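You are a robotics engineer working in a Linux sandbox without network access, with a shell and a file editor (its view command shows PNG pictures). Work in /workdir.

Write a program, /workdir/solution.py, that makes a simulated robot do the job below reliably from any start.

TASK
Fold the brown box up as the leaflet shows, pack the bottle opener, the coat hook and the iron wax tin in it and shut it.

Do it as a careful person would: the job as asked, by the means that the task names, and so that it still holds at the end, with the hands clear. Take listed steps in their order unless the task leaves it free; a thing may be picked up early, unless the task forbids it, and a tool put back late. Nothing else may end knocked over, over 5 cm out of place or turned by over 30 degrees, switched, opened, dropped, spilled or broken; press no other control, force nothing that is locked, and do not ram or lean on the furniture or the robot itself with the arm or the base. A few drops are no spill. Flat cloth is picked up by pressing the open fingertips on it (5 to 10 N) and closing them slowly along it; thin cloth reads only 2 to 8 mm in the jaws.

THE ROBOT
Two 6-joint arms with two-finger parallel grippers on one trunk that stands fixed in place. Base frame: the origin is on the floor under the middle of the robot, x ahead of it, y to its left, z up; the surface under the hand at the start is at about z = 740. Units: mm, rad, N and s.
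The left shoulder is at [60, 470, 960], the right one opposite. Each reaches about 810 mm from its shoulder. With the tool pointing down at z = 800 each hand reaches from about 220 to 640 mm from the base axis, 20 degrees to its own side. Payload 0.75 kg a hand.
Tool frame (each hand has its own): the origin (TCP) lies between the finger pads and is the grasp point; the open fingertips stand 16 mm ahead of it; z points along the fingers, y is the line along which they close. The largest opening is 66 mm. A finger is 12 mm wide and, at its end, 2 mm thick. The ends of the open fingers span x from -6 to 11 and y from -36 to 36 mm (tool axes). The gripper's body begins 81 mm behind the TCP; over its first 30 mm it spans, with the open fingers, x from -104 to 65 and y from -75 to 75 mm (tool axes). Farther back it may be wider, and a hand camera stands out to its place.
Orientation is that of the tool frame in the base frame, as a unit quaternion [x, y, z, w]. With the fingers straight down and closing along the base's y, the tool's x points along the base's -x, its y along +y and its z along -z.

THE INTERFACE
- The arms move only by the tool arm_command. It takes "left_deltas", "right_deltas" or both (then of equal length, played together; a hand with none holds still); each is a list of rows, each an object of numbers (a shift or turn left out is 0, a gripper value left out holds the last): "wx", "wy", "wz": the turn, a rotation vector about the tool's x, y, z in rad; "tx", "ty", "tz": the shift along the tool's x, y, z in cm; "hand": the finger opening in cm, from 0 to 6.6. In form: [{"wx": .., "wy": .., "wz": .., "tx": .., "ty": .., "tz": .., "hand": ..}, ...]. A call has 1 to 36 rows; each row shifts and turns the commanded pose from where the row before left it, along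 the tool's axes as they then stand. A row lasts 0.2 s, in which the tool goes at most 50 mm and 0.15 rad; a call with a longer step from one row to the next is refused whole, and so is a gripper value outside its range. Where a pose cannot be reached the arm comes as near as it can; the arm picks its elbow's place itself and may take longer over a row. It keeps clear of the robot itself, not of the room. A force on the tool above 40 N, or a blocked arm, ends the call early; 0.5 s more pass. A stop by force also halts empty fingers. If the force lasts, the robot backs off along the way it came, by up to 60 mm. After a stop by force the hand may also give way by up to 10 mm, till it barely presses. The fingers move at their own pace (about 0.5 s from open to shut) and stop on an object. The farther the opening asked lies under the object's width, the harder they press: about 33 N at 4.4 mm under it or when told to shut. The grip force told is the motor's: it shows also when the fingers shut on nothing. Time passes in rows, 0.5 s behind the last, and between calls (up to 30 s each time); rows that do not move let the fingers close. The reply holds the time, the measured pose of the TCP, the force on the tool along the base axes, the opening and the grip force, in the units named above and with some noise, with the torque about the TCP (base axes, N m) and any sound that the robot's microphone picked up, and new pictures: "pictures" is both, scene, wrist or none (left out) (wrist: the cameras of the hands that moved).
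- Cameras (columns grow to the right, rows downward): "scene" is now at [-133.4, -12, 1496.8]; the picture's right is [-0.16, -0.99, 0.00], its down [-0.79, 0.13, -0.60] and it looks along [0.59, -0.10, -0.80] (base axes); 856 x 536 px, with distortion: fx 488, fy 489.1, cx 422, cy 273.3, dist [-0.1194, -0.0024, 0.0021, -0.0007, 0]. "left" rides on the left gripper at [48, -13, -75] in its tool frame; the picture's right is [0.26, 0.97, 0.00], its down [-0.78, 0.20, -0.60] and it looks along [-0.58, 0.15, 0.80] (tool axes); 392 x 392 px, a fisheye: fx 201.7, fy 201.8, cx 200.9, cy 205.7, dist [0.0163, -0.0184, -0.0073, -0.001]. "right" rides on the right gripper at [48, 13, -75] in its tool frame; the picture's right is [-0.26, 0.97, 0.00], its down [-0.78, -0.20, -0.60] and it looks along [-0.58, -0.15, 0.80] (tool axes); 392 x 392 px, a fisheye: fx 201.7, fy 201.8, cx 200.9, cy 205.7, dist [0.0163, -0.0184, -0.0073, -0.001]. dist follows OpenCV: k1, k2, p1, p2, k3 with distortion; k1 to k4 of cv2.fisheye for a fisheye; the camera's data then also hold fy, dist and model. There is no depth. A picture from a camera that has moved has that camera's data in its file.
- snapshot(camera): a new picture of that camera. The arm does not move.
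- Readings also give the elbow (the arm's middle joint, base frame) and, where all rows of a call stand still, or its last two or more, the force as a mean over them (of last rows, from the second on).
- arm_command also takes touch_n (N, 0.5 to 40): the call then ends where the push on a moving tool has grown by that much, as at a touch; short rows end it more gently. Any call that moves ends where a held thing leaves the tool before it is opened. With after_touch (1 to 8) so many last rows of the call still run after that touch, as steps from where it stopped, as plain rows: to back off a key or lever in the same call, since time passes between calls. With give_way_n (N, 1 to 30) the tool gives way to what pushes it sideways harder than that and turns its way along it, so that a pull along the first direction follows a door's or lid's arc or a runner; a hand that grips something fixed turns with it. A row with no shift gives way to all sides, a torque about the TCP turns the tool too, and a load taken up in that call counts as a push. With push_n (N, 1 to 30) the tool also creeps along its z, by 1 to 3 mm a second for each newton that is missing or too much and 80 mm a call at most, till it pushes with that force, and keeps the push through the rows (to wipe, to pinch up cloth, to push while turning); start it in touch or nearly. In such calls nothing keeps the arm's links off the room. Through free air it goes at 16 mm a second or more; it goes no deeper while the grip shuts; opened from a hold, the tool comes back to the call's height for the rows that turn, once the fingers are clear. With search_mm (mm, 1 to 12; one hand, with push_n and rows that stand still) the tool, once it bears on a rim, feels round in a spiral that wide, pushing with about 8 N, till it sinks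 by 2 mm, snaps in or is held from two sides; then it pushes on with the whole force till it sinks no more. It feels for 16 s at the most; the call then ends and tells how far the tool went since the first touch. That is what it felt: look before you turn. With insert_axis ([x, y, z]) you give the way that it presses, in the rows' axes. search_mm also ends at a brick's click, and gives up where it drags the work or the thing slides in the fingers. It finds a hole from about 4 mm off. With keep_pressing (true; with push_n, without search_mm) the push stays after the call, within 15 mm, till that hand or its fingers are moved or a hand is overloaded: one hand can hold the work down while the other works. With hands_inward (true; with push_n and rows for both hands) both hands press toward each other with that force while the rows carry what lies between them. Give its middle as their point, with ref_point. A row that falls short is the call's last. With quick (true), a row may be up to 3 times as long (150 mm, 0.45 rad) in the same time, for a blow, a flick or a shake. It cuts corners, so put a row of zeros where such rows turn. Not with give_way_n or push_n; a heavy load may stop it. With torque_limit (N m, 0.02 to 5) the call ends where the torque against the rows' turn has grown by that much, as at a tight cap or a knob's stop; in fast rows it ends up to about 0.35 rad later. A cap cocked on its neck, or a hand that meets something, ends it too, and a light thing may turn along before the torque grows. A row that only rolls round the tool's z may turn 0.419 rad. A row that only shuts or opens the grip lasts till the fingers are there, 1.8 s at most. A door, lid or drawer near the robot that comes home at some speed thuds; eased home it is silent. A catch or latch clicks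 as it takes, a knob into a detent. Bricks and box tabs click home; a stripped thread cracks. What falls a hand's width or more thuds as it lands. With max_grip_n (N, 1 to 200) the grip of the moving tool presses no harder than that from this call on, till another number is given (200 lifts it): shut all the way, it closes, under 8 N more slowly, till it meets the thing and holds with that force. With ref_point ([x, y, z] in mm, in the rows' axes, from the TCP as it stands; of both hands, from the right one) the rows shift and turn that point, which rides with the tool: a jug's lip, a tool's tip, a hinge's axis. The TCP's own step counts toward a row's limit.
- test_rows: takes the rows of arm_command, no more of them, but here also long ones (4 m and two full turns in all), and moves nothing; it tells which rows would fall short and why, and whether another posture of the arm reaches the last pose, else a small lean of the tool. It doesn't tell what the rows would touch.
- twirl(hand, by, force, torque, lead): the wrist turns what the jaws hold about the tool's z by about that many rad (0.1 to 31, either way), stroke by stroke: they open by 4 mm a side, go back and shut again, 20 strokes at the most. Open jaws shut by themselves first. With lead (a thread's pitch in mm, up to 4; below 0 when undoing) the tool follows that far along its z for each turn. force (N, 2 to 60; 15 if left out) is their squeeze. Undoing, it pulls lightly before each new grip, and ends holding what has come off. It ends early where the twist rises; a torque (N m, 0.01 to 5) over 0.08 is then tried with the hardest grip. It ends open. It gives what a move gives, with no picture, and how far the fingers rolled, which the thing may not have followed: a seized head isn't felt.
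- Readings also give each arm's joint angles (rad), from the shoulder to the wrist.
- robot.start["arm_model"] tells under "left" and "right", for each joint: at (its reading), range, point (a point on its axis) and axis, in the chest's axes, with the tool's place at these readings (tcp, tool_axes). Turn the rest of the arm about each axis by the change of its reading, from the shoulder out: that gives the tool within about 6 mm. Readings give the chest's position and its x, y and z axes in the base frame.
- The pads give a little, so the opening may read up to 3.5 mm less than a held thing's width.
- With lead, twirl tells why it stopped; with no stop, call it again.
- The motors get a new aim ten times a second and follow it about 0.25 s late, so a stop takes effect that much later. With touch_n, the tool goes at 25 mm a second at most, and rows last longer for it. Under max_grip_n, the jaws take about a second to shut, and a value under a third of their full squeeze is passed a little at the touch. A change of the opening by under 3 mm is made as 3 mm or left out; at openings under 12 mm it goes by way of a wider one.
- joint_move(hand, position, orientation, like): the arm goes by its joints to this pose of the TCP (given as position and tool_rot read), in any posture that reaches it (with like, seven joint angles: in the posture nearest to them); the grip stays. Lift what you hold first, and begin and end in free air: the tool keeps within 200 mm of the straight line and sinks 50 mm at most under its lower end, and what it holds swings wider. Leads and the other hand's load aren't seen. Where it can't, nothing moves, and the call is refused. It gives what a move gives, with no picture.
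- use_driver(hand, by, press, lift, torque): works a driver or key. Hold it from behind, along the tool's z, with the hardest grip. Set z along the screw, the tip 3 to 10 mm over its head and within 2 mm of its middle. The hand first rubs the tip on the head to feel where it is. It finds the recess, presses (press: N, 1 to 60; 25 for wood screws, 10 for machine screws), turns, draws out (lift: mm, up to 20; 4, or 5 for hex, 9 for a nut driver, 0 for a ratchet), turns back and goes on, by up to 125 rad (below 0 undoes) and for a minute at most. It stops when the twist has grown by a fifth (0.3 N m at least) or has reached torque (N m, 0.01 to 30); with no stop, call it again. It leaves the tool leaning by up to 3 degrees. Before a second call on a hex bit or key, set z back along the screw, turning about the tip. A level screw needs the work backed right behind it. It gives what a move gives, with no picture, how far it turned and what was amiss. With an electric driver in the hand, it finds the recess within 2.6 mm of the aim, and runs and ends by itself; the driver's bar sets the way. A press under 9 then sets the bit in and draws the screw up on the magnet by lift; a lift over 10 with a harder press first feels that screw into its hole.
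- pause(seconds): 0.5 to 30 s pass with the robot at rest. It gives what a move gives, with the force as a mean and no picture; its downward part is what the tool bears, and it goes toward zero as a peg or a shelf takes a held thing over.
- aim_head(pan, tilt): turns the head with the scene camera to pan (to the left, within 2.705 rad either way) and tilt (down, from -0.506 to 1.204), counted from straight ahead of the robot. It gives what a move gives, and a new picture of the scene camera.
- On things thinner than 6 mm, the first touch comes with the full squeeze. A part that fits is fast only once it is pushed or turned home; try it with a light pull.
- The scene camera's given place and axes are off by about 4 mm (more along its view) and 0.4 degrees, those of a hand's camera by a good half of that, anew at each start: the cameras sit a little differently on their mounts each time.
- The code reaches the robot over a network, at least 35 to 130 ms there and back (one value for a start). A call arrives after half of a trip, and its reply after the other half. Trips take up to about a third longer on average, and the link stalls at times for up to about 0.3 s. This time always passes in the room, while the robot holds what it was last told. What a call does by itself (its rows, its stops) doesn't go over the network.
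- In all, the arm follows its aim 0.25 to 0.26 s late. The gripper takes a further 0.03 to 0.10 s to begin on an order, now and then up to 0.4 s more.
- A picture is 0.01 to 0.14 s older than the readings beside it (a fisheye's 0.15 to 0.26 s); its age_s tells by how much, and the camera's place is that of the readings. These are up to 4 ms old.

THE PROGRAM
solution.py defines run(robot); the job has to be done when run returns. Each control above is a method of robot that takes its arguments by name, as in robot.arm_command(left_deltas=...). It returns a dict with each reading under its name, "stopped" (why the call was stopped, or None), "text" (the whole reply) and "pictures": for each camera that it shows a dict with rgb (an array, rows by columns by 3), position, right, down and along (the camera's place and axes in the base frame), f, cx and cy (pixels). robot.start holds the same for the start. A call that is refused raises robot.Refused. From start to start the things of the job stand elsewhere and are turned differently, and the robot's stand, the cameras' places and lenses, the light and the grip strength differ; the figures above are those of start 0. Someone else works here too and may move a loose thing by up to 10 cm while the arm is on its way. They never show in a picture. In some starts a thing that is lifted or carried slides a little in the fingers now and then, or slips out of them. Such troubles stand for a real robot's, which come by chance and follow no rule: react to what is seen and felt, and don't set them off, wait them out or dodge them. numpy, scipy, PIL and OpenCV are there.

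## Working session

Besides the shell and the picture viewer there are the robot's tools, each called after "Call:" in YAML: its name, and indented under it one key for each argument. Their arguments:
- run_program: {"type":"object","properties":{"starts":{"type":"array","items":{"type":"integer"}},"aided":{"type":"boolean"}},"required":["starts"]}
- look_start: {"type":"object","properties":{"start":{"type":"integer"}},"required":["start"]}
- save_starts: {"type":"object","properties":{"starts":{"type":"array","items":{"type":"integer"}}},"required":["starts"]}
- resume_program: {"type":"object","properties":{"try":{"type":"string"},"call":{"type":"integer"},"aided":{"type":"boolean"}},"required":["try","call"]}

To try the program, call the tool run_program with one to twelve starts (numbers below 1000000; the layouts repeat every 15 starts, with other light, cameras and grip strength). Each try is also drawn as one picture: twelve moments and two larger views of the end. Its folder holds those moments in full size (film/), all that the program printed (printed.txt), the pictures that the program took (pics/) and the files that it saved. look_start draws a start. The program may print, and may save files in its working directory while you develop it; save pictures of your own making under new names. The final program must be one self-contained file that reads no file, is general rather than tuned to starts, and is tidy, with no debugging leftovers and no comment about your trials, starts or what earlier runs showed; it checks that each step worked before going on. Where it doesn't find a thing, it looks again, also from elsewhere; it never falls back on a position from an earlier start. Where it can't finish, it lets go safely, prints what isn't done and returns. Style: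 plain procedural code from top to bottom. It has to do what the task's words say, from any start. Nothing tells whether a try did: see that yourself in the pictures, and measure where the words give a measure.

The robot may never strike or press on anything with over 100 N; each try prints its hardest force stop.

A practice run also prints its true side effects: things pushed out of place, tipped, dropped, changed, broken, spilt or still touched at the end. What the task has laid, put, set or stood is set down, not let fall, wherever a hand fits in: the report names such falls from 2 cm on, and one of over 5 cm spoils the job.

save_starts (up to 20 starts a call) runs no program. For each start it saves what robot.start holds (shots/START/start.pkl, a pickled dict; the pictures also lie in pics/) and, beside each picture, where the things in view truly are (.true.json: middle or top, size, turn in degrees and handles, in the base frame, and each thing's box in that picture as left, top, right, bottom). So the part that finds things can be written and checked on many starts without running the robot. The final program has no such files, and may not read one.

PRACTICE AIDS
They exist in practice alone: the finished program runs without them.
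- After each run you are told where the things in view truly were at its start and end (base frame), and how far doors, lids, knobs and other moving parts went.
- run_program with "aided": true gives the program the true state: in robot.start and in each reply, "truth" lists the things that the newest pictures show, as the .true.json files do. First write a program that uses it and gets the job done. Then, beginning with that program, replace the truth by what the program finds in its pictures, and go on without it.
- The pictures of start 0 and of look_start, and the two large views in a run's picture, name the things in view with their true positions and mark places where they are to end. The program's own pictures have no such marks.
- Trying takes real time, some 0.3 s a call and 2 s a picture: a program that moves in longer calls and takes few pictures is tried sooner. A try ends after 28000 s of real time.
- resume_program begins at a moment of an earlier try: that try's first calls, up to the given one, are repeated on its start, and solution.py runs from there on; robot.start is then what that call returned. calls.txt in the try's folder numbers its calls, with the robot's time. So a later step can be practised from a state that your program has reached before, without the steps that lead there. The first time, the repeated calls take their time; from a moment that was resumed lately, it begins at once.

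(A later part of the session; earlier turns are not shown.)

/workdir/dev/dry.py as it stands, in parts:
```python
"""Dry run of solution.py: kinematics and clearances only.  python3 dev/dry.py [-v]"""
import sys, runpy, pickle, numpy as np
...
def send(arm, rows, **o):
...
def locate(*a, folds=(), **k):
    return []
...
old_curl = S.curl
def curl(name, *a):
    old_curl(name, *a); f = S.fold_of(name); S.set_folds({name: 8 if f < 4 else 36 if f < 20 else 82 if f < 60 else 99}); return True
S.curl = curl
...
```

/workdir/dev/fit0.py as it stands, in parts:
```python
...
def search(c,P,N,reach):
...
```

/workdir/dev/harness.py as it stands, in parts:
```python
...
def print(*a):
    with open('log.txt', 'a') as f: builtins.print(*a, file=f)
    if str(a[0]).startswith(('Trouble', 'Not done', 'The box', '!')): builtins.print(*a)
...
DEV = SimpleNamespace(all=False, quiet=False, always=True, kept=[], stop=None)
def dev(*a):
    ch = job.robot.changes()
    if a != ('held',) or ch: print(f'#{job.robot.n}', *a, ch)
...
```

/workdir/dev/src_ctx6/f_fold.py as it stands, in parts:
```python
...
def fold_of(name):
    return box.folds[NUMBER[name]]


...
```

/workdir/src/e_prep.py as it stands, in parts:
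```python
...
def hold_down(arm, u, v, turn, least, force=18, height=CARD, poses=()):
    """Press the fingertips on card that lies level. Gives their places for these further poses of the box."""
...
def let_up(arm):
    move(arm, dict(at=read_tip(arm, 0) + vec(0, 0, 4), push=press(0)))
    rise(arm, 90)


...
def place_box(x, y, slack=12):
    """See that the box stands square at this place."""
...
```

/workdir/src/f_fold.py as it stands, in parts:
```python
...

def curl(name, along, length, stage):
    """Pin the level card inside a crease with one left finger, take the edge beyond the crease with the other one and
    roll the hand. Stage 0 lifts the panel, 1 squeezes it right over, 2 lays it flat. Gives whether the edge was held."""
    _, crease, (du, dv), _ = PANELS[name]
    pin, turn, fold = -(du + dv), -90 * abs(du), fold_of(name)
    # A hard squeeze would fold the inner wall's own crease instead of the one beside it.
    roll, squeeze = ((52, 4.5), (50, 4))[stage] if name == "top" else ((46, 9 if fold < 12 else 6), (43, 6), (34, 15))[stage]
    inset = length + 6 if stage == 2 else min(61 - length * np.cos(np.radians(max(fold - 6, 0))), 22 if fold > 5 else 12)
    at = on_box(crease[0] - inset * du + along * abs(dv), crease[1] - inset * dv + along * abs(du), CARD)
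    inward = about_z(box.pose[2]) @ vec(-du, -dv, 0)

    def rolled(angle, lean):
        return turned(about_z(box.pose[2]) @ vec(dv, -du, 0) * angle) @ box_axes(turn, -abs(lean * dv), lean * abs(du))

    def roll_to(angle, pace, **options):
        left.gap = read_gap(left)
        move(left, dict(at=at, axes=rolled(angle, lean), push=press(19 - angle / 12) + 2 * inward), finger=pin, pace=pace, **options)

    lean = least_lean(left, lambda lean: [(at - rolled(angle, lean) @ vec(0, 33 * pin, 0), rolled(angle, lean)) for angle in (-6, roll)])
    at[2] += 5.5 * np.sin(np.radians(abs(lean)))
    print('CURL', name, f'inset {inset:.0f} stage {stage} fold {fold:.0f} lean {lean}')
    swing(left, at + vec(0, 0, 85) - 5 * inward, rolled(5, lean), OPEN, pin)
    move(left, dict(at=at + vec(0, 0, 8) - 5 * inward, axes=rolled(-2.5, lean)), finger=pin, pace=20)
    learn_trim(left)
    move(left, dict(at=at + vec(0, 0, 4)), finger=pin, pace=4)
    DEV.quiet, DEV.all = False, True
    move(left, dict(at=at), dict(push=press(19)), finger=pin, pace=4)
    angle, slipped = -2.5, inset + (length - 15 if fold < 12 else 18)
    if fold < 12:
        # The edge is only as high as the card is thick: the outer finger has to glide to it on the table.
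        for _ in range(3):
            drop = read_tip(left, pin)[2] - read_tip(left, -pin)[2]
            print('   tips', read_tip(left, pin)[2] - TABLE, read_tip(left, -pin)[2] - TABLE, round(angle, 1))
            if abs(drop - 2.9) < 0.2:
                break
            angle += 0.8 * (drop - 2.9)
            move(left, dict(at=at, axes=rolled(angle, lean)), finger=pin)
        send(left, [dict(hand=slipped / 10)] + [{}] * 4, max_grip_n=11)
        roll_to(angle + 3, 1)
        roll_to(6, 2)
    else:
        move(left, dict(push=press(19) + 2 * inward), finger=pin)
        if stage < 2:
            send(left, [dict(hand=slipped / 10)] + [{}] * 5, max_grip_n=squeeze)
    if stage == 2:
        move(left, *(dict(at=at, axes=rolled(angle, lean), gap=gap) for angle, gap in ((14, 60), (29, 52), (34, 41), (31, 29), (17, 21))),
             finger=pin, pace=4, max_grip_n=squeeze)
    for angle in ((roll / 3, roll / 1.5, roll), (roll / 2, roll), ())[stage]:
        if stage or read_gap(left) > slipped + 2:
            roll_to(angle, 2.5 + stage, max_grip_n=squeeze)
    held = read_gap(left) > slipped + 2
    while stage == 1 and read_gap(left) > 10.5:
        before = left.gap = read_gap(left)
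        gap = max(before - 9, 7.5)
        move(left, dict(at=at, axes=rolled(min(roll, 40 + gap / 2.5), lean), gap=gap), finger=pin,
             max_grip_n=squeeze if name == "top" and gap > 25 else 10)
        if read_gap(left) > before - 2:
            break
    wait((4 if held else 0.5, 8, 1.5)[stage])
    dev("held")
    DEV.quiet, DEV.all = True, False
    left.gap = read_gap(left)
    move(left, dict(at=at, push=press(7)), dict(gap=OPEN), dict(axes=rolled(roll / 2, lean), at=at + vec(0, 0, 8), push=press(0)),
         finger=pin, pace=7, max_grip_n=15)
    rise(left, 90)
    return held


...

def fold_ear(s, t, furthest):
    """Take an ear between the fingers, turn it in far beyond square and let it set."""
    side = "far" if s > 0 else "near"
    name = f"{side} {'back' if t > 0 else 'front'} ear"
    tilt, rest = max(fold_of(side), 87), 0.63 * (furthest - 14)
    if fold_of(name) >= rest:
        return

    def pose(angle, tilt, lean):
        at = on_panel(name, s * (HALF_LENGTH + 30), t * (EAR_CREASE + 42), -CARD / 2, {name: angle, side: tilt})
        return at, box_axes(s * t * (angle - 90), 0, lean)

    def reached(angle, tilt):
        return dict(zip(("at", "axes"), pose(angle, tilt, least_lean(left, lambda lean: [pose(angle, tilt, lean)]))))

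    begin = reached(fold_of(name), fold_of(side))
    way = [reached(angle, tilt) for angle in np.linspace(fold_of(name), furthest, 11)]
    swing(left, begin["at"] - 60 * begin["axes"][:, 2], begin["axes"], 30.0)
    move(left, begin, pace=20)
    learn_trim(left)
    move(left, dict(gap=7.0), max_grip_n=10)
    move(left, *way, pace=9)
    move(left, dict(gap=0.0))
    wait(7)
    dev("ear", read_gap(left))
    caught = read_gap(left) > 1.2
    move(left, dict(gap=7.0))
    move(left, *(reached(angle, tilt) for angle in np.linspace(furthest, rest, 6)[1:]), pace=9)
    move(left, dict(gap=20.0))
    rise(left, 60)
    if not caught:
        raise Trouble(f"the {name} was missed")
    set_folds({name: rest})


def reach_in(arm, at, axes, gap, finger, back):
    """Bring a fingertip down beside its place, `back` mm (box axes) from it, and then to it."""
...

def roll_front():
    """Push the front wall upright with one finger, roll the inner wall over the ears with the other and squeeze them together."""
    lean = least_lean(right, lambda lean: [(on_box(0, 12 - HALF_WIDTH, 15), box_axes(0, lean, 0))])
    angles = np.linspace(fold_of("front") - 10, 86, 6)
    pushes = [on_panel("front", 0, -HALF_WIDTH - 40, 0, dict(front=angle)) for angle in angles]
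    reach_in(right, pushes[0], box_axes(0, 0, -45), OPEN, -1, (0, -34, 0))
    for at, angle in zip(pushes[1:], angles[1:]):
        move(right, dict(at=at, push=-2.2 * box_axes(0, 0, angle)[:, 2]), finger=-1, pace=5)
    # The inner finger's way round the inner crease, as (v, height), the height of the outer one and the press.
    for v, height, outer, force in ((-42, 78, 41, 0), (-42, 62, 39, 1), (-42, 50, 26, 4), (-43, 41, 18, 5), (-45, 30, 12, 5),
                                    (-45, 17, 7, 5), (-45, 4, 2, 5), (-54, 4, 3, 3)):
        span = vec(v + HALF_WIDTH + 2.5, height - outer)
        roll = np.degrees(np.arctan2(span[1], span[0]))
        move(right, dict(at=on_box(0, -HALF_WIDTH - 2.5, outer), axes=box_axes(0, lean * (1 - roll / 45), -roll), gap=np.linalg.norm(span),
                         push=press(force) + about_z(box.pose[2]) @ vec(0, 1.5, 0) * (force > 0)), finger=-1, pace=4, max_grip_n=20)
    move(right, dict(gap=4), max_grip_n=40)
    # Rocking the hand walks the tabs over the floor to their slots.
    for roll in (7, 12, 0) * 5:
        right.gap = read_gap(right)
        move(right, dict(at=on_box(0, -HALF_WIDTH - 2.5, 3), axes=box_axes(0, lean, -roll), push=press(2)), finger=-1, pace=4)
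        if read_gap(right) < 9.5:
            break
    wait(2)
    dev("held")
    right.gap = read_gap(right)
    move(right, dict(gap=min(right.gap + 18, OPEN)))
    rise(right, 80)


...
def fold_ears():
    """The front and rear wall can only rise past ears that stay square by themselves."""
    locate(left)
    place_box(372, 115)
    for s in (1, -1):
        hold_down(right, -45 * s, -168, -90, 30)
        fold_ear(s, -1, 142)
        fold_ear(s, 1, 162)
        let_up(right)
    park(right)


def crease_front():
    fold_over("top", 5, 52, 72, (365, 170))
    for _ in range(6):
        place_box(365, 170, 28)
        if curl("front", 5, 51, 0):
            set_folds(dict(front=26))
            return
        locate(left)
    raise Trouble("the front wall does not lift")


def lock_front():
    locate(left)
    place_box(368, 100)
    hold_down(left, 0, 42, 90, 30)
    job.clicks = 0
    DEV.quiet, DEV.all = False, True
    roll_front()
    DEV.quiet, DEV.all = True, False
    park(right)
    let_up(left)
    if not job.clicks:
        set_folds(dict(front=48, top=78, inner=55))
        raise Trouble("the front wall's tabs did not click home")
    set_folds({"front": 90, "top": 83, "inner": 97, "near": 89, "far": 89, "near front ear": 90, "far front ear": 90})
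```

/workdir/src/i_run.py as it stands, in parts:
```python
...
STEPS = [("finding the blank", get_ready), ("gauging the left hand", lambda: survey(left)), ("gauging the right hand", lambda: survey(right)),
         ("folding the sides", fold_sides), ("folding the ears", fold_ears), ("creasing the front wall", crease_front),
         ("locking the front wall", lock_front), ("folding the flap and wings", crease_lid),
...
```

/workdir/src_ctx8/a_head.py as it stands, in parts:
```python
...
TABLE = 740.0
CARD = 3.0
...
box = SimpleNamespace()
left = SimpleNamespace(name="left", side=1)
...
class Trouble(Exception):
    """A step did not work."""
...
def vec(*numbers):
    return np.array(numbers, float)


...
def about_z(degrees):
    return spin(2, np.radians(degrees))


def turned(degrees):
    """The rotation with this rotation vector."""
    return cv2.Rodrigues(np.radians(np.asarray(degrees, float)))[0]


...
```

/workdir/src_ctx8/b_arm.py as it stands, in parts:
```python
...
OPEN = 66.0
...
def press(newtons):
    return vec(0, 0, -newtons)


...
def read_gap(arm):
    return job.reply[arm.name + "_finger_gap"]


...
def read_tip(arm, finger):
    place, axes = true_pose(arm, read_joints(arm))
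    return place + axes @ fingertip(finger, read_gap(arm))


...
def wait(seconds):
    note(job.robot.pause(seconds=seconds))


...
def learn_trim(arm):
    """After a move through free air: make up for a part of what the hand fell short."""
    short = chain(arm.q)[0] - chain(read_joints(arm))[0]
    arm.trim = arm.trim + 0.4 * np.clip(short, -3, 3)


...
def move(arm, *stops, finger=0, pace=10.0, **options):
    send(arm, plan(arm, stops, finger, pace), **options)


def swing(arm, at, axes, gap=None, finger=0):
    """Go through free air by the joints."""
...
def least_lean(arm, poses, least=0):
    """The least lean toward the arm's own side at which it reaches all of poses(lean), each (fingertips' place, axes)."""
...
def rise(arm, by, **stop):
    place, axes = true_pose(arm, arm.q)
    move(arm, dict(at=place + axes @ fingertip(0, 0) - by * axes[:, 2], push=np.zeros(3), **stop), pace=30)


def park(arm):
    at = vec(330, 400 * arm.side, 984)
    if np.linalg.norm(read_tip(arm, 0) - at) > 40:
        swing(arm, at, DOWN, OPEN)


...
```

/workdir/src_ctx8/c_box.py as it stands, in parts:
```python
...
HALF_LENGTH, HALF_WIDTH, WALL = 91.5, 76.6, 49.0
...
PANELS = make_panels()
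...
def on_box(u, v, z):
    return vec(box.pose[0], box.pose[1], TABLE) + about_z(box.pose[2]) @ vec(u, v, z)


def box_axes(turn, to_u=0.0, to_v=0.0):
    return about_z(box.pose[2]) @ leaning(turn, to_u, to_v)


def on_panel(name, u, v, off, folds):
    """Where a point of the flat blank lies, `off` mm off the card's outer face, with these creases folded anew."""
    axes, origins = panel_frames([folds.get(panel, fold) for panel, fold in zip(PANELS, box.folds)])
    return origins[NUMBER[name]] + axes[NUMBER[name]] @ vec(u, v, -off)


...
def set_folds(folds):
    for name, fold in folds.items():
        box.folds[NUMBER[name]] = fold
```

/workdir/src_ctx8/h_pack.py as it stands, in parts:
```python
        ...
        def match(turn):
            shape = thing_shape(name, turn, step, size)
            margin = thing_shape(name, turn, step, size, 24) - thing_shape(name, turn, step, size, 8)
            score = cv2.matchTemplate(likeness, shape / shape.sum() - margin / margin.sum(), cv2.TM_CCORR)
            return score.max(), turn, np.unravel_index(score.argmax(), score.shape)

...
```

```bash
cd /workdir; cat > dev/curls.py <<'E'
import sys,re
for d in sys.argv[2:]:
    print('==',d)
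    cur=None; n=0
    def out():
        global n
        if cur and n<int(sys.argv[1].split('@')[1] if '@' in sys.argv[1] else 99): print(cur); n+=1
    for l in open(d+'/log.txt'):
        l=l.rstrip()
        if l.startswith('CURL'):
            out()
            cur=l[5:].replace('inset ','i').replace('stage ','s').replace('fold ','f').replace('lean ','l')+':' if re.search(sys.argv[1].split('@')[0],l) else None; done=False
        elif cur and done: 
            if ' seen ' in l and done==1: cur+=' => '+' '.join(re.findall(r'(?:inner|top|near|far|nw|fw|flap|front|wing)[=:]\S+',l)); done=2
        elif cur and l.startswith('   tips'):
            w=l.split(); cur=re.sub(r' \(.*?\)','',cur)+' (%.1f %.1f%s)'%(float(w[1]),float(w[2]),' @'+w[3] if len(w)>3 else '')
        elif cur and re.match(r' \d+l ',l):
            m=re.match(r' \d+l \[.*?\] e\[(.*?)\] F(\S+) g(\S+) ?(.*)',l)
            rest=re.sub(r'box=\S+','',m[4]); rest=' '.join(x.split('.')[0] for x in re.findall(r'(?:inner|top|near|far|nw|fw|flap|front)=\S+',rest)).replace('inner=','i').replace('top=','t').replace('front=','f')
            if rest or float(m[3].split('/')[0])<63: cur+=' |%s %s'%(m[3],rest)
        elif cur and ' seen ' in l:
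            cur+=' => '+' '.join(re.findall(r'(?:inner|top|near|far|nw|fw|flap|front|wing)[=:]\S+',l)); done=2
    out()
E
python3 dev/curls.py 'top' runs/064_start{0,1,4,7,8,14} | cut -c1-330
```

```text
== runs/064_start0
top i9 s0 f-0 l0: (2.5 -0.1 @-3.1) |59.9/10  |59.9/10 i2 t2 |59.4/9 i5 t5 |55.7/6 i10 t11 |45.4/0 i-1 t6 => top:5.2
top i9 s0 f5 l0: (2.4 -0.2 @-3.2) |58.0/8  |57.7/10 i-0 t7 |57.4/9 i2 t11 |50.7/6 i8 t17 |50.4/5 i16 t26 |50.1/4 i30 t29 => top:23.8 front=-0.7 inner=14.4 top=11.6
top i11 s0 f24 l0: |62.7/6  |51.2/5 i27 t20 |44.5/4 i37 t27 |42.8/2 i56 => top:45.1 inner=34.5 top=13.0
top i21 s1 f45 l0: |62.2/5  |37.8/0 i68 t26 |36.4/0 i86 t28 |27.2/0 i99 t27 |17.6/1 i119 t25 |12.6/10 i132 |12.6/10 i133 t22 => top:95.4 inner=80.5 top=13.7
== runs/064_start1
top i9 s0 f-1 l0: (3.0 0.3 @-2.5) |61.2/9  |60.9/8 i1 t2 |60.6/9 i5 t5 |59.4/5 i11 t12 |44.1/0 i-1 t2 => top:1.0
top i9 s0 f1 l0: (3.3 0.6 @-2.8) |60.0/9  |59.7/9 i0 t4 |59.4/8 i3 t7 |54.2/4 i8 t13 |51.0/4 i14 t23 |50.5/3 i24 t31 => top:19.9 front=-0.9 inner=10.4 top=11.5
top i11 s0 f20 l0: |64.4/5 f-0 |54.5/4 i20 t20 |47.6/4 i27 t27 |44.7/4 i45 => top:31.4 inner=25.1 top=9.3
top i14 s1 f31 l0: |50.2/4 i28 t14 |31.0/0 i60 t34 |29.3/0 i82 t35 |19.4/0 i101 t26 |11.0/2 i111 t22 |11.0/2 i123 |8.7/9 i126 t20 => top:93.7 inner=74.9 top=17.3
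== runs/064_start4
top i9 s0 f-0 l0: |66.1/0 t0 (2.7 0.0 @-3.1) |60.5/9  |60.5/9 i1 t2 |59.8/9 i5 t5 |57.7/6 i11 t11 |54.9/4 i14 t25 |43.4/0 i-1 t8 => top:7.7
top i9 s0 f8 l0: (2.9 0.1 @-2.9) |59.8/9  |59.8/9 i0 t10 |59.5/10 i2 t14 |56.7/5 i7 t21 |50.4/5 i10 t28 |49.7/3 i24 t32 => top:21.6 inner=10.7 top=12.6
top i11 s0 f22 l0: |62.6/5  |51.8/4 i21 t22 |42.7/9 i30 t28 |39.9/2 i56 t20 => top:38.6 inner=31.7 top=10.1
top i17 s1 f39 l0: |35.3/0 i62 t29 |33.6/0 i83 t31 |22.4/0 i103 t24 |13.6/3 i119 t26 |10.5/9 i129 t20 => top:94.2 front=1.2 inner=77.1 top=15.2
== runs/064_start7
top i9 s0 f-1 l0: |66.0/0 t0 (3.6 1.0 @-3.3) |57.9/10  |57.6/9 i1 t2 |57.3/11 i5 t5 |57.0/4 i10 t11 |55.2/4 i14 t26 |53.4/5 t42 => top:19.1 inner=-1.3 top=20.2
top i10 s0 f19 l0: |55.5/4 i5 t32 |49.2/4 i10 t45 |47.7/4 i13 t56 => top:28.1 inner=-0.6 top=29.7
top i13 s1 f28 l0: |62.7/4  |51.0/3 i7 t50 |43.8/3 i11 t76 |31.2/0 t94 |35.1/0 i8 t92 |19.2/0 i10 t108 |8.7/0 i9 t115 => top:70.5 inner=1.4 top=68.0
top i22 s1 f71 l0: |58.8/5  |41.1/0 i2 t84 |39.0/0 i4 t103 |27.6/0 i7 t114 |18.0/0 i6 t124 |10.2/9 i2 t145 => top:88.5 inner=1.5 top=86.5
== runs/064_start8
top i9 s0 f-1 l0: (3.8 1.2 @-3.2) |59.4/11  |59.1/10 i1 t2 |58.9/10 i5 t5 |58.3/3 i11 t12 |56.7/4 i14 t27 |54.5/2 t43 => top:20.1 inner=-1.3 top=20.9
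top i11 s0 f20 l0: |54.8/5 i5 t33 |51.3/4 i10 t47 |49.1/3 i11 t62 => top:35.0 inner=-0.1 top=33.3
top i16 s1 f35 l0: |48.3/3 i6 t54 |33.2/0 i10 t91 |21.1/0 t106 |10.5/0 i8 t115 => top:71.0 inner=1.4 top=67.3
top i22 s1 f71 l0: |41.0/0 i2 t82 |38.3/0 i4 t102 |26.5/0 i7 t114 |16.7/0 i6 t123 |8.1/8 i1 t143 => top:86.6 top=84.8
== runs/064_start14
top i9 s0 f-1 l0: (3.7 1.1 @-3.1) |58.4/8  |58.4/10 i2 t2 |58.0/10 i5 t5 |55.6/5 i11 t11 |45.2/0 i-1 t6 => top:5.5
top i9 s0 f5 l0: (3.5 0.8 @-3.5) |62.0/9  |61.6/10 i0 t8 |61.6/10 i3 t12 |56.8/4 i8 t18 |53.6/3 i14 t29 |50.4/5 i18 t40 => top:23.2 inner=5.4 top=17.2
top i11 s0 f23 l0: |61.2/3  |56.8/3 i15 t34 |49.6/2 i19 t52 |44.4/4 i22 t63 => top:43.1 inner=9.5 top=33.9
top i20 s1 f43 l0: |61.2/6  |38.0/0 i19 t72 |36.0/0 i19 t95 |26.4/0 i21 t103 |16.8/3 i18 t118 |10.4/9 i13 t135 => top:90.2 front=0.9 inner=10.3 top=80.2
```

```bash
cd /workdir; python3 dev/curls.py 'CURL (near|far) .*stage 0' runs/064_start{0,1,4,7,8,14} | sed 's/near=/n/g;s/far=/f/g' | cut -c1-200;  python3 dev/curls.py 'front@2' runs/064_start{0,7,14} | cut -c1-260
```

```text
== runs/064_start0
near i12 s0 f1 l0: (2.5 -0.6 @-3.1) |58.0/9  |57.7/9 n3 |57.4/9 n10 |56.6/6 n20 |54.9/6 n38 |52.4/8 n55 => near:30.3 n29.0
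far i12 s0 f0 l0: (1.7 -1.0 @-2.9) |61.6/9  |61.6/9 f4 |60.8/9 f11 |60.2/6 f21 |46.5/0 f10 => far:10.0
far i13 s0 f10 l0: (2.0 -0.9 @-3.0) |60.5/8  |59.9/10 f14 |59.1/10 f21 |58.0/6 f32 |47.0/3 f38 => far:17.3 f17.9
far i13 s0 f17 l0: |58.2/5  |52.6/6 n83 f39 |43.4/9 f49 |42.8/6 f63 => far:37.5 f34.5
== runs/064_start1
near i12 s0 f1 l0: (2.7 -0.4 @-2.8) |60.3/9  |60.0/9 n4 |59.7/8 n10 |58.9/6 n21 |56.8/8 n39 |53.9/7 n56 => near:29.1 n29.5
far i12 s0 f0 l0: (2.8 0.1 @-3.4) |58.0/9  |56.5/9 f3 |56.0/8 f10 |55.4/7 f20 |44.4/0 f5 => far:5.5
far i12 s0 f6 l0: (2.9 0.2 @-3.2) |60.0/9  |59.7/9 f9 |58.9/8 f15 |58.3/6 f26 |44.7/0 n82 f15 => far:14.1
far i13 s0 f14 l0: |59.4/4  |56.0/5 f37 |51.9/5 f55 |48.1/4 f72 => far:44.8 f39.4
== runs/064_start4
near i12 s0 f1 l0: (2.7 -0.0 @-2.9) |60.5/9  |60.2/9 n4 |59.8/10 n10 |59.1/7 n20 |57.0/8 n39 |53.9/8 n56 => near:26.4 n29.7
far i12 s0 f0 l0: (2.2 -0.6 @-2.5) |59.5/9  |59.1/10 f4 |58.8/10 f10 |58.1/8 f21 |45.8/0 f7 => far:7.3
far i13 s0 f7 l0: (2.3 -0.3 @-3.2) |57.7/9  |55.6/10 f11 |55.3/9 f18 |54.6/7 f28 |47.9/5 f41 => far:16.9 f17.6
far i13 s0 f17 l0: |59.8/4  |52.5/5 f35 |46.2/3 f48 |43.8/5 n77 f61 => far:39.1 f32.7
== runs/064_start7
near i13 s0 f9 l0: (2.9 0.2 @-3.0) |57.9/11  |57.6/10 n4 |57.3/11 n10 |56.7/8 n21 |54.9/10 n38 |52.5/9 n55 => near:31.2 n29.0
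far i12 s0 f-0 l0: (1.6 -1.3 @-2.5) |60.9/11  |60.6/10 f4 |60.3/10 f10 |59.7/8 f21 |44.4/0 f8 => far:7.4
far i13 s0 f7 l0: (1.7 -1.1 @-2.7) |60.0/11  |51.0/10 f13 |49.8/7 f18 |49.2/6 f27 |48.3/3 f43 |46.8/3 f57 => far:23.1 f27.7
far i15 s0 f23 l0: |58.2/4  |51.9/4 f49 |45.6/4 f69 |40.5/3 f88 => far:60.0 f56.8
== runs/064_start8
near i12 s0 f1 l0: (3.3 0.3 @-2.5) |61.6/10  |61.3/11 n4 |61.0/9 n10 |60.2/8 n21 |57.8/9 n40 |54.8/8 n57 => near:26.5 n30.2
far i12 s0 f0 l0: (2.9 0.2 @-2.9) |61.3/10  |60.5/11 f4 |60.2/11 f10 |59.1/9 f21 |45.4/0 f11 => far:11.2
far i13 s0 f11 l0: (2.9 0.2 @-2.8) |59.7/10  |59.4/10 f14 |48.6/6 n78 f19 |48.1/5 f28 => far:12.3 f11.5
far i13 s0 f12 l0: |60.5/4  |57.8/5 f33 |54.3/4 f51 |50.5/6 f68 => far:41.4 f37.2
== runs/064_start14
near i12 s0 f1 l0: (3.0 0.2 @-2.5) |62.0/9  |61.6/9 n3 |61.6/9 n10 |60.4/6 n21 |45.6/0 n3 => near:3.4
near i12 s0 f3 l0: (3.1 0.3 @-2.5) |62.8/9  |62.8/10 n7 |62.4/10 n14 |61.2/7 n25 |58.4/7 n44 |54.4/9 n62 => near:31.8 n33.6
far i12 s0 f1 l0: (3.4 0.6 @-3.2) |60.4/9  |59.6/9 f3 |59.2/9 f10 |58.4/6 f21 |46.4/0 f6 => far:6.7
far i13 s0 f7 l0: (3.4 0.7 @-2.8) |60.4/10  |60.0/10 f10 |59.6/10 f17 |58.8/6 f28 |47.6/2 f35 => far:16.4 f16.4
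far i13 s0 f16 l0: |54.0/5 f34 |47.6/5 n84 f49 |44.8/4 f62 => far:35.5 f32.9
== runs/064_start0
front i10 s0 f0 l0: (2.8 0.1 @-3.0) |59.9/9  |59.4/9 f3 t15 |58.8/10 f8 i82 t16 |58.0/6 f17 |54.6/6 f31 i83 t18 |52.9/9 f45 i86 t21 => 
== runs/064_start7
front i10 s0 f0 l0: (3.4 0.8 @-3.2) |58.2/11 t90 |51.9/10 f3 t92 |50.1/6 f8 |49.8/5 f17 |48.9/4 f32 |47.1/4 f46 t94 => front=21.1 top=86.9
front i10 s0 f0 l0: (3.2 0.6 @-3.3) |58.2/9  |47.1/5 f28 |45.9/2 f35 => front=21.2
== runs/064_start14
front i10 s0 f0 l0: (3.5 0.9 @-2.9) |60.0/9 t86 |59.2/10 f3 t89 |58.4/9 f10 |57.2/6 f20 |47.2/4 f30 t90 => front=12.6 top=80.4
front i10 s0 f0 l0: (3.7 0.8 @-3.2) |59.2/9  |58.0/7 f16 |56.0/7 f24 |52.4/6 f33 |47.2/3 f47 near=85 => front=22.6
```

```bash
cd /workdir; for k in 0 8; do grep -A11 -m1 "CURL near" runs/064_start$k/log.txt | grep -v tips | cut -c1-110; grep -A11 -m2 "CURL far" runs/064_start$k/log.txt | grep -v "tips\|^#" | cut -c1-110; done; grep -A11 -m2 "CURL top" runs/064_start0/log.txt | grep -v "tips\|^#" | cut -c1-110
```

```text
CURL near inset 12 stage 0 fold 1 lean 0
 120l [-112 10 2] e[0 0 -0] F18 g66.1/0 box=388,195,0/0/0
 121l [-112 10 1] e[0 0 -0] F15 g66.1/0 
 122l [-112 10 1] e[0 0 -0] F10 g65.8/0 
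 123l [-112 10 1] e[-1 1 -0] F10 g58.0/9 box=385,195,0/-1/0
 124l [-108 10 3] e[-4 1 -1] F24 g57.7/9 near=3.6
 125l [-108 10 6] e[-3 1 -1] F23 g57.4/9 box=386,194,0/-1/0 near=10.6
 126l [-107 10 11] e[-2 1 -1] F23 g56.6/6 box=387,192,0/-2/0 near=20.7
 127l [-104 10 17] e[-1 1 -1] F25 g54.9/6 box=388,191,0/-3/0 near=38.0
CURL far inset 12 stage 0 fold 0 lean 0
 167l [112 10 2] e[0 0 -1] F26 g66.1/0 box=362,217,0/0/0
 168l [112 10 1] e[0 -0 -1] F24 g66.1/0 
 169l [112 10 1] e[1 -0 -1] F22 g61.6/9 box=365,217,0/0/0
 170l [110 10 3] e[2 0 -1] F9 g61.6/9 far=4.0
 171l [110 10 6] e[-0 1 -1] F9 g60.8/9 box=362,217,0/0/0 far=11.0
 172l [109 10 11] e[-2 2 -1] F11 g60.2/6 box=360,216,0/1/0 far=21.6
 173l [105 10 18] e[-6 2 -4] F7 g46.5/0 box=360,215,0/2/0 far=10.5
CURL far inset 13 stage 0 fold 10 lean 0
 183l [112 14 2] e[0 -0 -1] F22 g65.8/0 
 184l [112 14 1] e[0 -0 -1] F23 g65.8/0 
 185l [112 14 1] e[1 -0 -1] F22 g65.2/0 box=359,216,0/2/0
 186l [112 14 1] e[2 -0 -1] F22 g60.5/8 box=363,216,0/1/0
 187l [109 14 3] e[3 0 -0] F10 g59.9/10 box=362,216,0/2/0 far=14.8
 188l [109 14 6] e[0 1 -1] F9 g59.1/10 box=359,215,0/3/0 far=21.2
 189l [107 14 11] e[-1 2 -1] F10 g58.0/6 box=357,214,0/4/0 far=32.2
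 190l [104 14 18] e[-3 2 -3] F9 g47.0/3 box=348,215,0/4/0 far=38.4
CURL near inset 12 stage 0 fold 1 lean 0
 104l [-112 10 2] e[3 -2 0] F20 g65.9/0 box=392,194,0/-1/0
 105l [-112 10 2] e[3 -2 0] F22 g65.9/0 
 106l [-112 10 2] e[3 -2 0] F16 g65.9/0 
 107l [-112 10 2] e[2 -1 0] F15 g61.6/10 box=390,194,0/-1/0
 108l [-110 10 3] e[0 -1 0] F22 g61.3/11 near=4.1
 109l [-110 10 6] e[0 -1 -0] F22 g61.0/9 box=391,194,0/-1/0 near=10.4
 110l [-109 10 11] e[1 -1 -0] F24 g60.2/8 near=21.8
 111l [-105 10 18] e[2 -1 -1] F24 g57.8/9 box=392,193,0/-2/0 near=40.1
CURL far inset 12 stage 0 fold 0 lean 0
 153l [112 10 2] e[-0 -0 -0] F24 g65.9/1 box=365,219,0/-1/0
 154l [112 10 1] e[-0 -0 0] F23 g65.3/0 box=366,219,0/-1/0
 155l [112 10 1] e[1 -0 0] F22 g61.3/10 box=369,219,0/-1/0
 156l [110 10 3] e[1 0 0] F10 g60.5/11 box=367,219,0/0/0 far=4.3
 157l [110 10 6] e[-0 1 0] F9 g60.2/11 box=365,219,0/0/0 far=10.7
 158l [109 10 11] e[-3 2 0] F10 g59.1/9 box=363,219,0/1/0 far=21.7
 159l [105 10 18] e[-6 1 -3] F9 g45.4/0 box=360,218,0/1/0 far=11.2
CURL far inset 13 stage 0 fold 11 lean 0
 169l [112 14 2] e[1 -0 0] F25 g65.9/0 
 170l [112 14 1] e[1 -0 0] F22 g65.1/0 box=359,219,0/1/0
 171l [112 14 1] e[2 -0 0] F21 g59.7/10 box=362,219,0/1/0
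 172l [109 14 3] e[3 0 0] F11 g59.4/10 box=361,218,0/1/0 far=14.9
 173l [108 14 6] e[-1 1 -0] F9 g48.6/6 box=352,219,0/2/0 near=78.0 far=19.9
 174l [102 14 9] e[-0 2 0] F10 g48.1/5 box=347,217,0/3/0 far=28.8
CURL far inset 13 stage 0 fold 12 lean 0
 184l [112 6 2] e[1 -0 -0] F25 g65.9/0 
CURL top inset 9 stage 0 fold -0 lean 0
 317l [5 -150 2] e[0 -0 -0] F23 g65.5/0 
 318l [5 -150 1] e[0 -1 -0] F22 g65.0/0 box=362,170,1/0/0
 319l [5 -150 1] e[1 -1 -0] F22 g65.0/0 box=362,170,0/0/0
 320l [5 -150 1] e[0 -1 0] F21 g64.7/0 box=362,170,1/0/0
 321l [5 -150 1] e[1 -2 0] F22 g59.9/10 box=362,166,0/0/0
 322l [5 -147 3] e[-1 -2 -0] F10 g59.9/10 box=362,170,0/-1/0 inner=2.0 top=2.5
 323l [5 -146 6] e[-1 0 -0] F10 g59.4/9 box=363,172,0/-1/0 inner=5.2 top=5.7
 324l [5 -145 12] e[-2 3 -2] F10 g55.7/6 box=364,176,0/-2/0 inner=10.5 top=11.4
--
CURL top inset 9 stage 0 fold 5 lean 0
 335l [9 -150 2] e[-0 -0 -0] F24 g66.1/2 box=366,181,0/-3/0
 336l [9 -150 1] e[-0 -1 -0] F23 g65.5/0 box=366,180,1/-3/0
 337l [9 -150 1] e[-0 -1 -0] F24 g65.0/0 box=366,180,0/-3/0
 338l [9 -150 1] e[-0 -2 0] F23 g64.1/0 box=366,179,1/-3/0
 339l [9 -150 1] e[-0 -4 0] F22 g58.0/8 box=366,176,1/-3/0
 340l [9 -146 3] e[-2 -4 -0] F10 g57.7/10 box=367,180,0/-4/0 inner=-0.1 top=7.8
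 341l [9 -145 6] e[-3 -1 -1] F11 g57.4/9 box=367,183,0/-4/0 inner=2.8 top=11.7
 342l [9 -144 12] e[-3 1 -1] F10 g50.7/6 box=369,189,1/-5/0 inner=8.0 top=17.0
```

```bash
cd /workdir; grep -A16 -m1 "CURL front" runs/064_start8/log.txt | grep -v "tips" | cut -c1-130; for k in 0 1 4; do echo "-- $k"; grep -A16 "MARK 6" runs/064_start$k/log.txt | cut -c1-230 | awk '{print} /where/{exit}'; done; echo; grep -B4 -A2 "Trouble in folding the ears" runs/064_start14/log.txt | cut -c1-200
```

```text
CURL front inset 10 stage 0 fold 0 lean 0
 368l [5 -100 2] e[1 -1 1] F27 g65.9/1 box=354,192,0/1/0
 369l [5 -100 1] e[1 -1 1] F24 g65.9/1 
 370l [5 -100 1] e[1 -1 1] F24 g65.6/0 box=354,191,0/1/0
 371l [5 -100 1] e[1 -2 1] F26 g58.3/11 box=354,187,0/2/0 top=88.6
 372l [5 -96 3] e[0 -4 1] F11 g57.5/12 box=354,189,0/1/0 front=3.7 top=91.9
 373l [5 -95 6] e[-1 -1 1] F10 g55.4/12 box=354,193,0/0/0 front=9.8 nbe=96.2
 374l [5 -93 10] e[-2 1 0] F10 g54.0/8 box=355,197,0/0/0 front=18.5
 375 stop [1.4, -0.9, 2.1] [359.5, 112.2, 768.8] [329.6, -394.0, 1000.4]
 375l [5 -90 17] e[-3 1 -0] F2 g48.1/1 box=355,202,0/-1/0 front=24.2 fbe=95.0 top=93.8 stopped in row 8 (left hand): the held thin
 376 joint_move [1.1, -5.2, 10.8] [359.6, 113.3, 768.4] [329.6, -394.0, 1000.4] []
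 377 joint_move [1.3, -4.0, 9.5] [359.6, 113.3, 768.4] [329.6, -394.0, 1000.4] []
 378l [5 -90 17] e[-2 2 1] F12 g52.4/0 box=355,205,1/-1/0 front=9.2 top=96.7
 379l [5 -85 22] e[-2 2 1] F27 g51.3/0 box=355,205,1/-1/1 inner=2.3 top=107.2
-- 0
MARK 6 call=408 t=744 box=360,182,1/-2/0 front=22.2 inner=80.8 top=13.5
#411 seen 338 0.014 0.88 [362.3 174.4  -1.5] 
#420 seen 170 0.010 0.71 [366.6  98.9   0.3] box=364,107,0/0/0 front=21.4
 424r [-0 -126 119] e[-1 -0 0] F2 g65.8/0 
 425r [0 -126 42] e[0 0 0] F2 g65.8/0 
 426r [-0 -92 34] e[-0 -0 -1] F3 g65.8/0 front=22.9
 427r [-0 -89 44] e[0 3 2] F-4 g66.1/1 front=28.9
 428r [0 -83 52] e[1 1 -1] F-4 g66.1/1 front=36.4
 429r [0 -76 58] e[1 -0 -1] F-5 g66.1/1 front=46.4
 430r [0 -67 62] e[1 -1 -0] F3 g66.1/1 front=58.8 nfe=84.0 near=83.7
 431r [-0 -58 65] e[1 -0 1] F4 g66.1/0 front=73.3 nfe=86.6 near=82.9 ffe=85.4
 432r [0 -61 60] e[2 -2 -2] F3 g52.6/1 front=70.9 ffe=84.7
 433r [0 -61 51] e[3 -1 -1] F3 g44.8/2 inner=86.9 ffe=85.8
 434r [-0 -61 38] e[3 2 3] F7 g44.5/2 front=74.4 inner=93.5 ffe=89.0 far=83.2 top=15.9
 435r [0 -61 30] e[3 4 4] F8 g44.5/2 front=77.0 inner=102.9 nfe=88.2 near=87.1 ffe=88.2 far=87.1
 436r [-0 -62 21] e[3 7 7] F10 g39.2/2 front=80.5 inner=110.4 nfe=89.0 near=89.5 ffe=89.0 far=89.5 top=17.3
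 437r [-0 -62 12] e[-3 3 -4] F2 g36.1/1 front=89.8 inner=131.8 top=21.1
-- 1
MARK 6 call=396 t=716 box=376,200,1/-8/0 front=23.1 inner=75.2 top=17.3
#399 seen 322 0.012 0.93 [377.8 194.6  -7.3] 
#408 seen 145 0.006 0.75 [368.6 100.2   0.8] box=365,104,1/0/0 front=20.9 near=84.0
#408 seen 142 0.006 0.75 [368.7 100.3   0.8] 
 412r [0 -126 119] e[-1 0 -0] F1 g65.5/0 box=365,104,0/0/0
 413r [0 -126 42] e[-0 1 1] F2 g65.5/0 
 414r [0 -92 34] e[-0 -0 0] F2 g65.5/0 front=17.4
 415r [0 -89 44] e[-1 2 2] F-5 g65.8/1 front=30.5
 416r [-0 -83 52] e[-1 1 0] F-4 g66.1/1 front=39.3
 417r [0 -76 58] e[-1 -1 -1] F-4 g66.1/2 front=48.7 nfe=81.2 near=83.2
 418r [-0 -67 62] e[-0 -1 0] F2 g66.1/1 front=61.4 nfe=83.6 near=81.8
 419r [0 -58 65] e[0 -1 1] F2 g65.8/0 front=74.3 nfe=86.2 near=81.1 ffe=85.7
 420r [-0 -61 59] e[1 -4 -3] F2 g53.1/1 front=70.6 nfe=85.4 ffe=84.7
 421r [-0 -61 50] e[2 -2 -1] F3 g43.5/1 box=365,105,0/0/0 front=73.6 inner=80.9 ffe=85.5
 422r [-0 -61 38] e[2 2 3] F8 g43.8/1 box=365,104,0/0/0 front=77.6 inner=87.6 nfe=87.7 ffe=89.6 far=81.9 top=18.8
 423r [-0 -61 29] e[2 3 5] F7 g44.1/2 front=79.2 inner=96.4 near=85.1 ffe=88.1 far=85.2 top=19.6
 424r [-0 -62 21] e[0 3 1] F4 g39.4/2 front=84.7 inner=112.6 nfe=89.2 near=89.3 ffe=89.2 far=89.3 top=23.6
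-- 4
MARK 6 call=399 t=726 box=361,163,1/-2/0 front=23.9 inner=77.4 top=15.3
#402 seen 307 0.012 0.94 [368.9 158.9  -1.9] 
#411 seen 155 0.006 0.77 [372.  101.9   0.8] box=364,106,1/0/0 front=23.0
 415r [0 -126 119] e[-2 1 -0] F2 g65.8/0 box=364,106,0/0/0
 416r [0 -126 42] e[1 -1 0] F2 g65.8/0 
 417r [-0 -92 34] e[-1 1 -1] F3 g65.8/0 
 418r [0 -89 44] e[-2 4 2] F-4 g66.1/1 front=31.5
 419r [0 -83 52] e[-1 2 0] F-4 g66.1/1 front=39.7
 420r [-0 -76 58] e[-1 0 -1] F-5 g66.1/1 front=48.5
 421r [0 -67 62] e[-1 1 0] F2 g66.1/0 front=63.6
 422r [0 -58 65] e[-1 1 1] F2 g66.1/0 front=77.3 inner=76.2 nfe=86.2 near=77.8 ffe=86.5
 423r [-0 -61 59] e[2 -1 -2] F2 g52.8/1 front=74.7 inner=75.4 nfe=85.4 ffe=85.1 top=14.5
 424r [-0 -61 50] e[3 1 1] F3 g43.8/2 front=77.8 inner=79.9 nfe=87.4 ffe=91.1
 425r [-0 -61 38] e[3 4 10] F12 g45.1/6 front=82.3 nfe=92.9 ffe=96.8 far=77.1 top=13.5
 426r [-0 -61 29] e[3 8 14] F16 g45.5/8 front=85.6 inner=83.8 nfe=97.3 near=78.8 ffe=101.4 far=78.9 top=12.4
 427r [-0 -62 21] e[3 12 20] F18 g43.8/19 front=92.2 inner=88.8 nfe=105.8 near=81.8 ffe=110.2 far=82.5 top=9.5
 428r [-0 -62 12] e[4 12 31] F28 g39.5/12 box=365,106,0/0/0 inner=86.5 near=83.4 far=84.5 top=15.5

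#246 ear 2.4 box=368,116,5/0/3 back=-2.1 front=2.2 ffe=142.5 far=84.4
#256 ear 3.2 box=366,116,1/0/0 back=0.4 front=-1.5 fbe=161.9 ffe=81.7 far=81.2
#271 ear 2.4 box=365,117,3/1/1 back=-1.7 front=0.9 nfe=140.2 near=87.4 fbe=96.4 far=74.1
 277 stop [-1.9, 0.8, 3.6] [277.0, 236.4, 800.8] [415.2, -63.7, 761.7]
Trouble in folding the ears: the left arm was stopped on its way
#277 where ['fold_ears:897', 'fold_ear:830', 'move:279', 'send:233'] box=365,116,5/1/3 back=3.4 front=-8.3 nbe=-7.2 nfe=80.0 near=79.9
#284 seen 316 0.009 0.95 [366.8 115.7   0.2] box=363,115,1/-1/0 back=0.4 front=-0.3 nbe=-9.9 near=78.3
 294 stop [-2.5, -0.6, 3.8] [268.7, 234.3, 799.0] [411.8, -65.9, 761.2]
Trouble in folding the ears: the left arm was stopped on its way
#294 where ['fold_ears:897', 'fold_ear:830', 'move:279', 'send:233'] box=363,114,2/-1/1 back=1.2 front=-4.1 inner=1.7 near=70.5 top=1.3
#301 seen 355 0.008 0.97 [365.9 114.4  -0.6] box=363,113,1/-1/0 back=0.3 front=-1.1 inner=0.8 near=69.2 top=0.6
#315 ear 0.0 box=362,113,1/-1/0
Trouble in folding the ears: the near back ear was missed
#319 where ['fold_ears:897', 'fold_ear:843'] 
#326 seen 359 0.008 0.96 [360.8 104.3  -3. ] box=357,103,0/-4/0 front=0.0 inner=0.0
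```

```bash
cd /workdir; python3 - <<'E'
p='src/f_fold.py'; s=open(p).read()
a=s.index('def curl('); b=s.index('def fold_ear(')
s=s[:a]+'''def curl(name, along, length, stage):
    """Pin the level card inside a crease with one left finger, take the edge beyond the crease with the other one and
    roll the hand. Stage 0 lifts the panel, 1 squeezes it right over, 2 lays it flat."""
    _, crease, (du, dv), _ = PANELS[name]
    pin, turn, fold = -(du + dv), -90 * abs(du), fold_of(name)
    roll = (36 if name == "top" else 47, 43, 34)[stage]
    inset = length + 6 if stage == 2 else min(62 - length * np.cos(np.radians(max(fold - 6, 0))), 22 if fold > 5 else 13)
    at = on_box(crease[0] - inset * du + along * abs(dv), crease[1] - inset * dv + along * abs(du), CARD)
    inward = about_z(box.pose[2]) @ vec(-du, -dv, 0)

    def rolled(angle, lean):
        return turned(about_z(box.pose[2]) @ vec(dv, -du, 0) * angle) @ box_axes(turn, -abs(lean * dv), lean * abs(du))

    def roll_hand(*stops, **options):
        left.gap = read_gap(left)
        move(left, *(dict(at=at, axes=rolled(angle, lean), **stop) for angle, stop in stops), finger=pin, **options)

    lean = least_lean(left, lambda lean: [(at - rolled(angle, lean) @ vec(0, 33 * pin, 0), rolled(angle, lean)) for angle in (-6, roll)])
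    at[2] += 5.5 * np.sin(np.radians(abs(lean)))
    print('CURL', name, f'inset {inset:.0f} stage {stage} fold {fold:.0f} lean {lean}')
    swing(left, at + vec(0, 0, 85) - 5 * inward, rolled(5, lean), OPEN, pin)
    move(left, dict(at=at + vec(0, 0, 8) - 5 * inward, axes=rolled(-2.5, lean)), finger=pin, pace=20)
    learn_trim(left)
    move(left, dict(at=at + vec(0, 0, 4)), finger=pin, pace=4)
    DEV.quiet, DEV.all = False, True
    move(left, dict(at=at), dict(push=press(19) + 2 * inward * (stage > 0)), finger=pin, pace=4)
    if stage == 0:
        # A flat panel's edge is only as high as the card is thick: the outer finger has to glide to it on the table.
        angle = -2.5
        for _ in range(3):
            drop = read_tip(left, pin)[2] - read_tip(left, -pin)[2]
            print('   tips', read_tip(left, pin)[2] - TABLE, read_tip(left, -pin)[2] - TABLE, round(angle, 1))
            if abs(drop - 2.9) > 0.2:
                angle += 0.8 * (drop - 2.9)
                move(left, dict(at=at, axes=rolled(angle, lean)), finger=pin)
        send(left, [dict(hand=(inset + length - 18) / 10)] + [{}] * 4, max_grip_n=10)
        roll_hand((angle + 1, {}), (angle + 4, dict(push=press(25) + inward)), (roll, dict(push=press(22) + inward)), pace=6)
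    elif stage == 1:
        send(left, [dict(hand=(inset + 18) / 10)] + [{}] * 5, max_grip_n=6)
        roll_hand((roll / 2, {}), pace=4)
        roll_hand((roll, dict(push=press(16) + 2 * inward)), pace=4)
        before = OPEN + 3
        while 10.5 < read_gap(left) < before - 2:
            before = read_gap(left)
            roll_hand((roll, dict(gap=max(before - 9, 7.5))), max_grip_n=10)
    else:
        roll_hand(*((angle, dict(gap=gap)) for angle, gap in ((14, 60), (29, 52), (34, 41), (31, 29), (17, 21))), pace=4, max_grip_n=15)
    wait((4, 8, 1.5)[stage])
    dev("held")
    DEV.quiet, DEV.all = True, False
    left.gap = read_gap(left)
    move(left, dict(at=at, push=press(7)), dict(gap=OPEN), dict(axes=rolled(roll / 2, lean), at=at + vec(0, 0, 8), push=press(0)),
         finger=pin, pace=7, max_grip_n=15)
    rise(left, 90)


def fold_over(name, along, length, goal, place):
    """With the box at this place, curl a panel in strokes till it stays folded by `goal` degrees."""
    for stroke in range(12):
        if fold_of(name) < goal:
            locate(left, folds=[name])
        fold = fold_of(name)
        if fold >= goal:
            return
        place_box(*place, 28 if stroke else 14)
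        curl(name, along + 4 * ((stroke + 1) % 3 - 1), length, int(fold > 25 and goal > 50) + int(fold > 62 and goal > 85))
    raise Trouble(f"the {name} panel does not stay folded")


'''+s[b:]
s=s.replace('''begin["axes"], 30.0)
    move(left, begin, pace=20)
    learn_trim(left)
    move(left, dict(gap=7.0), max_grip_n=10)
    move(left, *way, pace=9)
    move(left, dict(gap=0.0))
    wait(7)''','''begin["axes"], 46.0)
    move(left, begin, pace=20)
    learn_trim(left)
    move(left, dict(gap=7.0), max_grip_n=10)
    move(left, *way, pace=9)
    move(left, dict(gap=0.0), reached(furthest, 96))
    wait(7)''')
s=s.replace("move(left, *(reached(angle, tilt) for angle in np.linspace(furthest, rest, 6)[1:]), pace=9)","move(left, *(reached(angle, 90) for angle in np.linspace(furthest, rest, 6)[1:]), pace=9)")
a=s.index('def roll_front('); b=s.index('    move(right, dict(gap=4), max_grip_n=40)')
s=s[:a]+'''def roll_front():
    """Push the front wall upright, roll the inner wall over the ears with the upper finger and squeeze the two together."""
    def straddle(v, height, inner_v, inner_height, force):
        span = vec(inner_v - v, inner_height - height)
        roll = np.degrees(np.arctan2(span[1], span[0]))
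        return dict(at=on_box(0, v, height), axes=box_axes(0, lean * max(1 - roll / 45, 0), -roll), gap=np.linalg.norm(span),
                    push=press(force) + about_z(box.pose[2]) @ vec(0, 1.5, 0))

    lean = least_lean(right, lambda lean: [(on_box(0, 12 - HALF_WIDTH, 15), box_axes(0, lean, 0))])
    begin = straddle(-142, 32, -132, 45, 0)
    reach_in(right, begin["at"], begin["axes"], begin["gap"], -1, (0, -45, 0))
    for stop in ((-116, 37, -100, 60, 0), (-101, 38, -78, 70, 0), (-82, 38, -63, 66, 1.5), (-79, 37, -57, 59, 3), (-79, 34, -54, 53, 4),
                 (-79, 26, -47, 44, 5), (-79, 12, -45, 30, 5), (-79, 7, -45, 17, 5), (-79, 2, -45, 4, 5), (-79, 3, -54, 4, 3)):
        move(right, straddle(*stop), finger=-1, pace=4, max_grip_n=20)
'''+s[b:]
a=s.index('def crease_front('); b=s.index('def lock_front(')
s=s[:a]+'''def raise_front():
    """Curl the inner wall's edge off the table, slide a finger under it and stand the whole wall up."""
    fold_over("top", 5, 52, 11, (365, 170))
    place_box(365, 170, 28)
    hold_down(left, 0, 30, 90, 30)
    way = [on_box(0, -155, 12), on_box(0, -140, 26)] + [on_panel("front", 0, -HALF_WIDTH - 58, 0, dict(front=angle)) for angle in range(40, 91, 10)]
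    DEV.quiet, DEV.all = False, True
    reach_in(right, on_box(0, -166, 3.5), box_axes(0, 0, -45), OPEN, -1, (0, -26, 0))
    for at in way:
        move(right, dict(at=at, push=about_z(box.pose[2]) @ vec(0, 1.2, 0)), finger=-1, pace=5)
    wait(5)
    DEV.quiet, DEV.all = True, False
    move(right, *(dict(at=at, push=press(0)) for at in way[:1:-1]), finger=-1)
    rise(right, 80)
    park(right)
    let_up(left)
    set_folds(dict(front=50))
    locate(left, folds=["front"])
    if fold_of("front") < 30:
        set_folds(dict(top=0))
        raise Trouble("the front wall does not stay up")


'''+s[b:]
s=s.replace("set_folds(dict(front=48, top=78, inner=55))","set_folds(dict(front=50, top=55, inner=45))").replace("fold_ear(s, -1, 142)","fold_ear(s, -1, 130)")
open(p,'w').write(s)
p='src/i_run.py'; s=open(p).read()
s=s.replace('("creasing the front wall", crease_front)','("raising the front wall", raise_front)')
open(p,'w').write(s)
p='dev/dry.py'; s=open(p).read()
s=s.replace("S.set_folds({name: 8 if f < 4 else 36 if f < 20 else 82 if f < 60 else 99})","S.set_folds({name: 15 if f < 4 else 36 if f < 20 else 82 if f < 60 else 99})")
open(p,'w').write(s)
E
sh dev/mk.sh; python3 dev/dry.py 2>&1 | cut -c1-170 | sed '/shutting/,$d'
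```

```text
-- folding the sides
-- folding the ears
left fold_ear:821 eye~other.eye=28
left fold_ear:827 eye~other.eye=29
left fold_ear:828 eye~other.eye=29
left fold_ear:821 d405~other.eye=13 d405~other.wrist=21 d405~other.rail=26
left fold_ear:827 d405~other.eye=24
left fold_ear:828 d405~other.eye=24
-- raising the front wall
-- locking the front wall
right roll_front:857 rail~inner=2
right roll_front:857 rail~inner=1
right roll_front:857 rail~inner=0 rail~other.eye=20
right roll_front:857 rail~inner=3 rail~other.eye=21
right roll_front:858 rail~inner=3 rail~other.eye=23
right roll_front:862 rail~inner=0 rail~other.eye=29
right roll_front:868 rail~inner=0
-- folding the flap and wings
-- raising the rear wall
left raise_lid:951 rail~other.forearm=16
left raise_lid:954 rail~other.forearm=22
```

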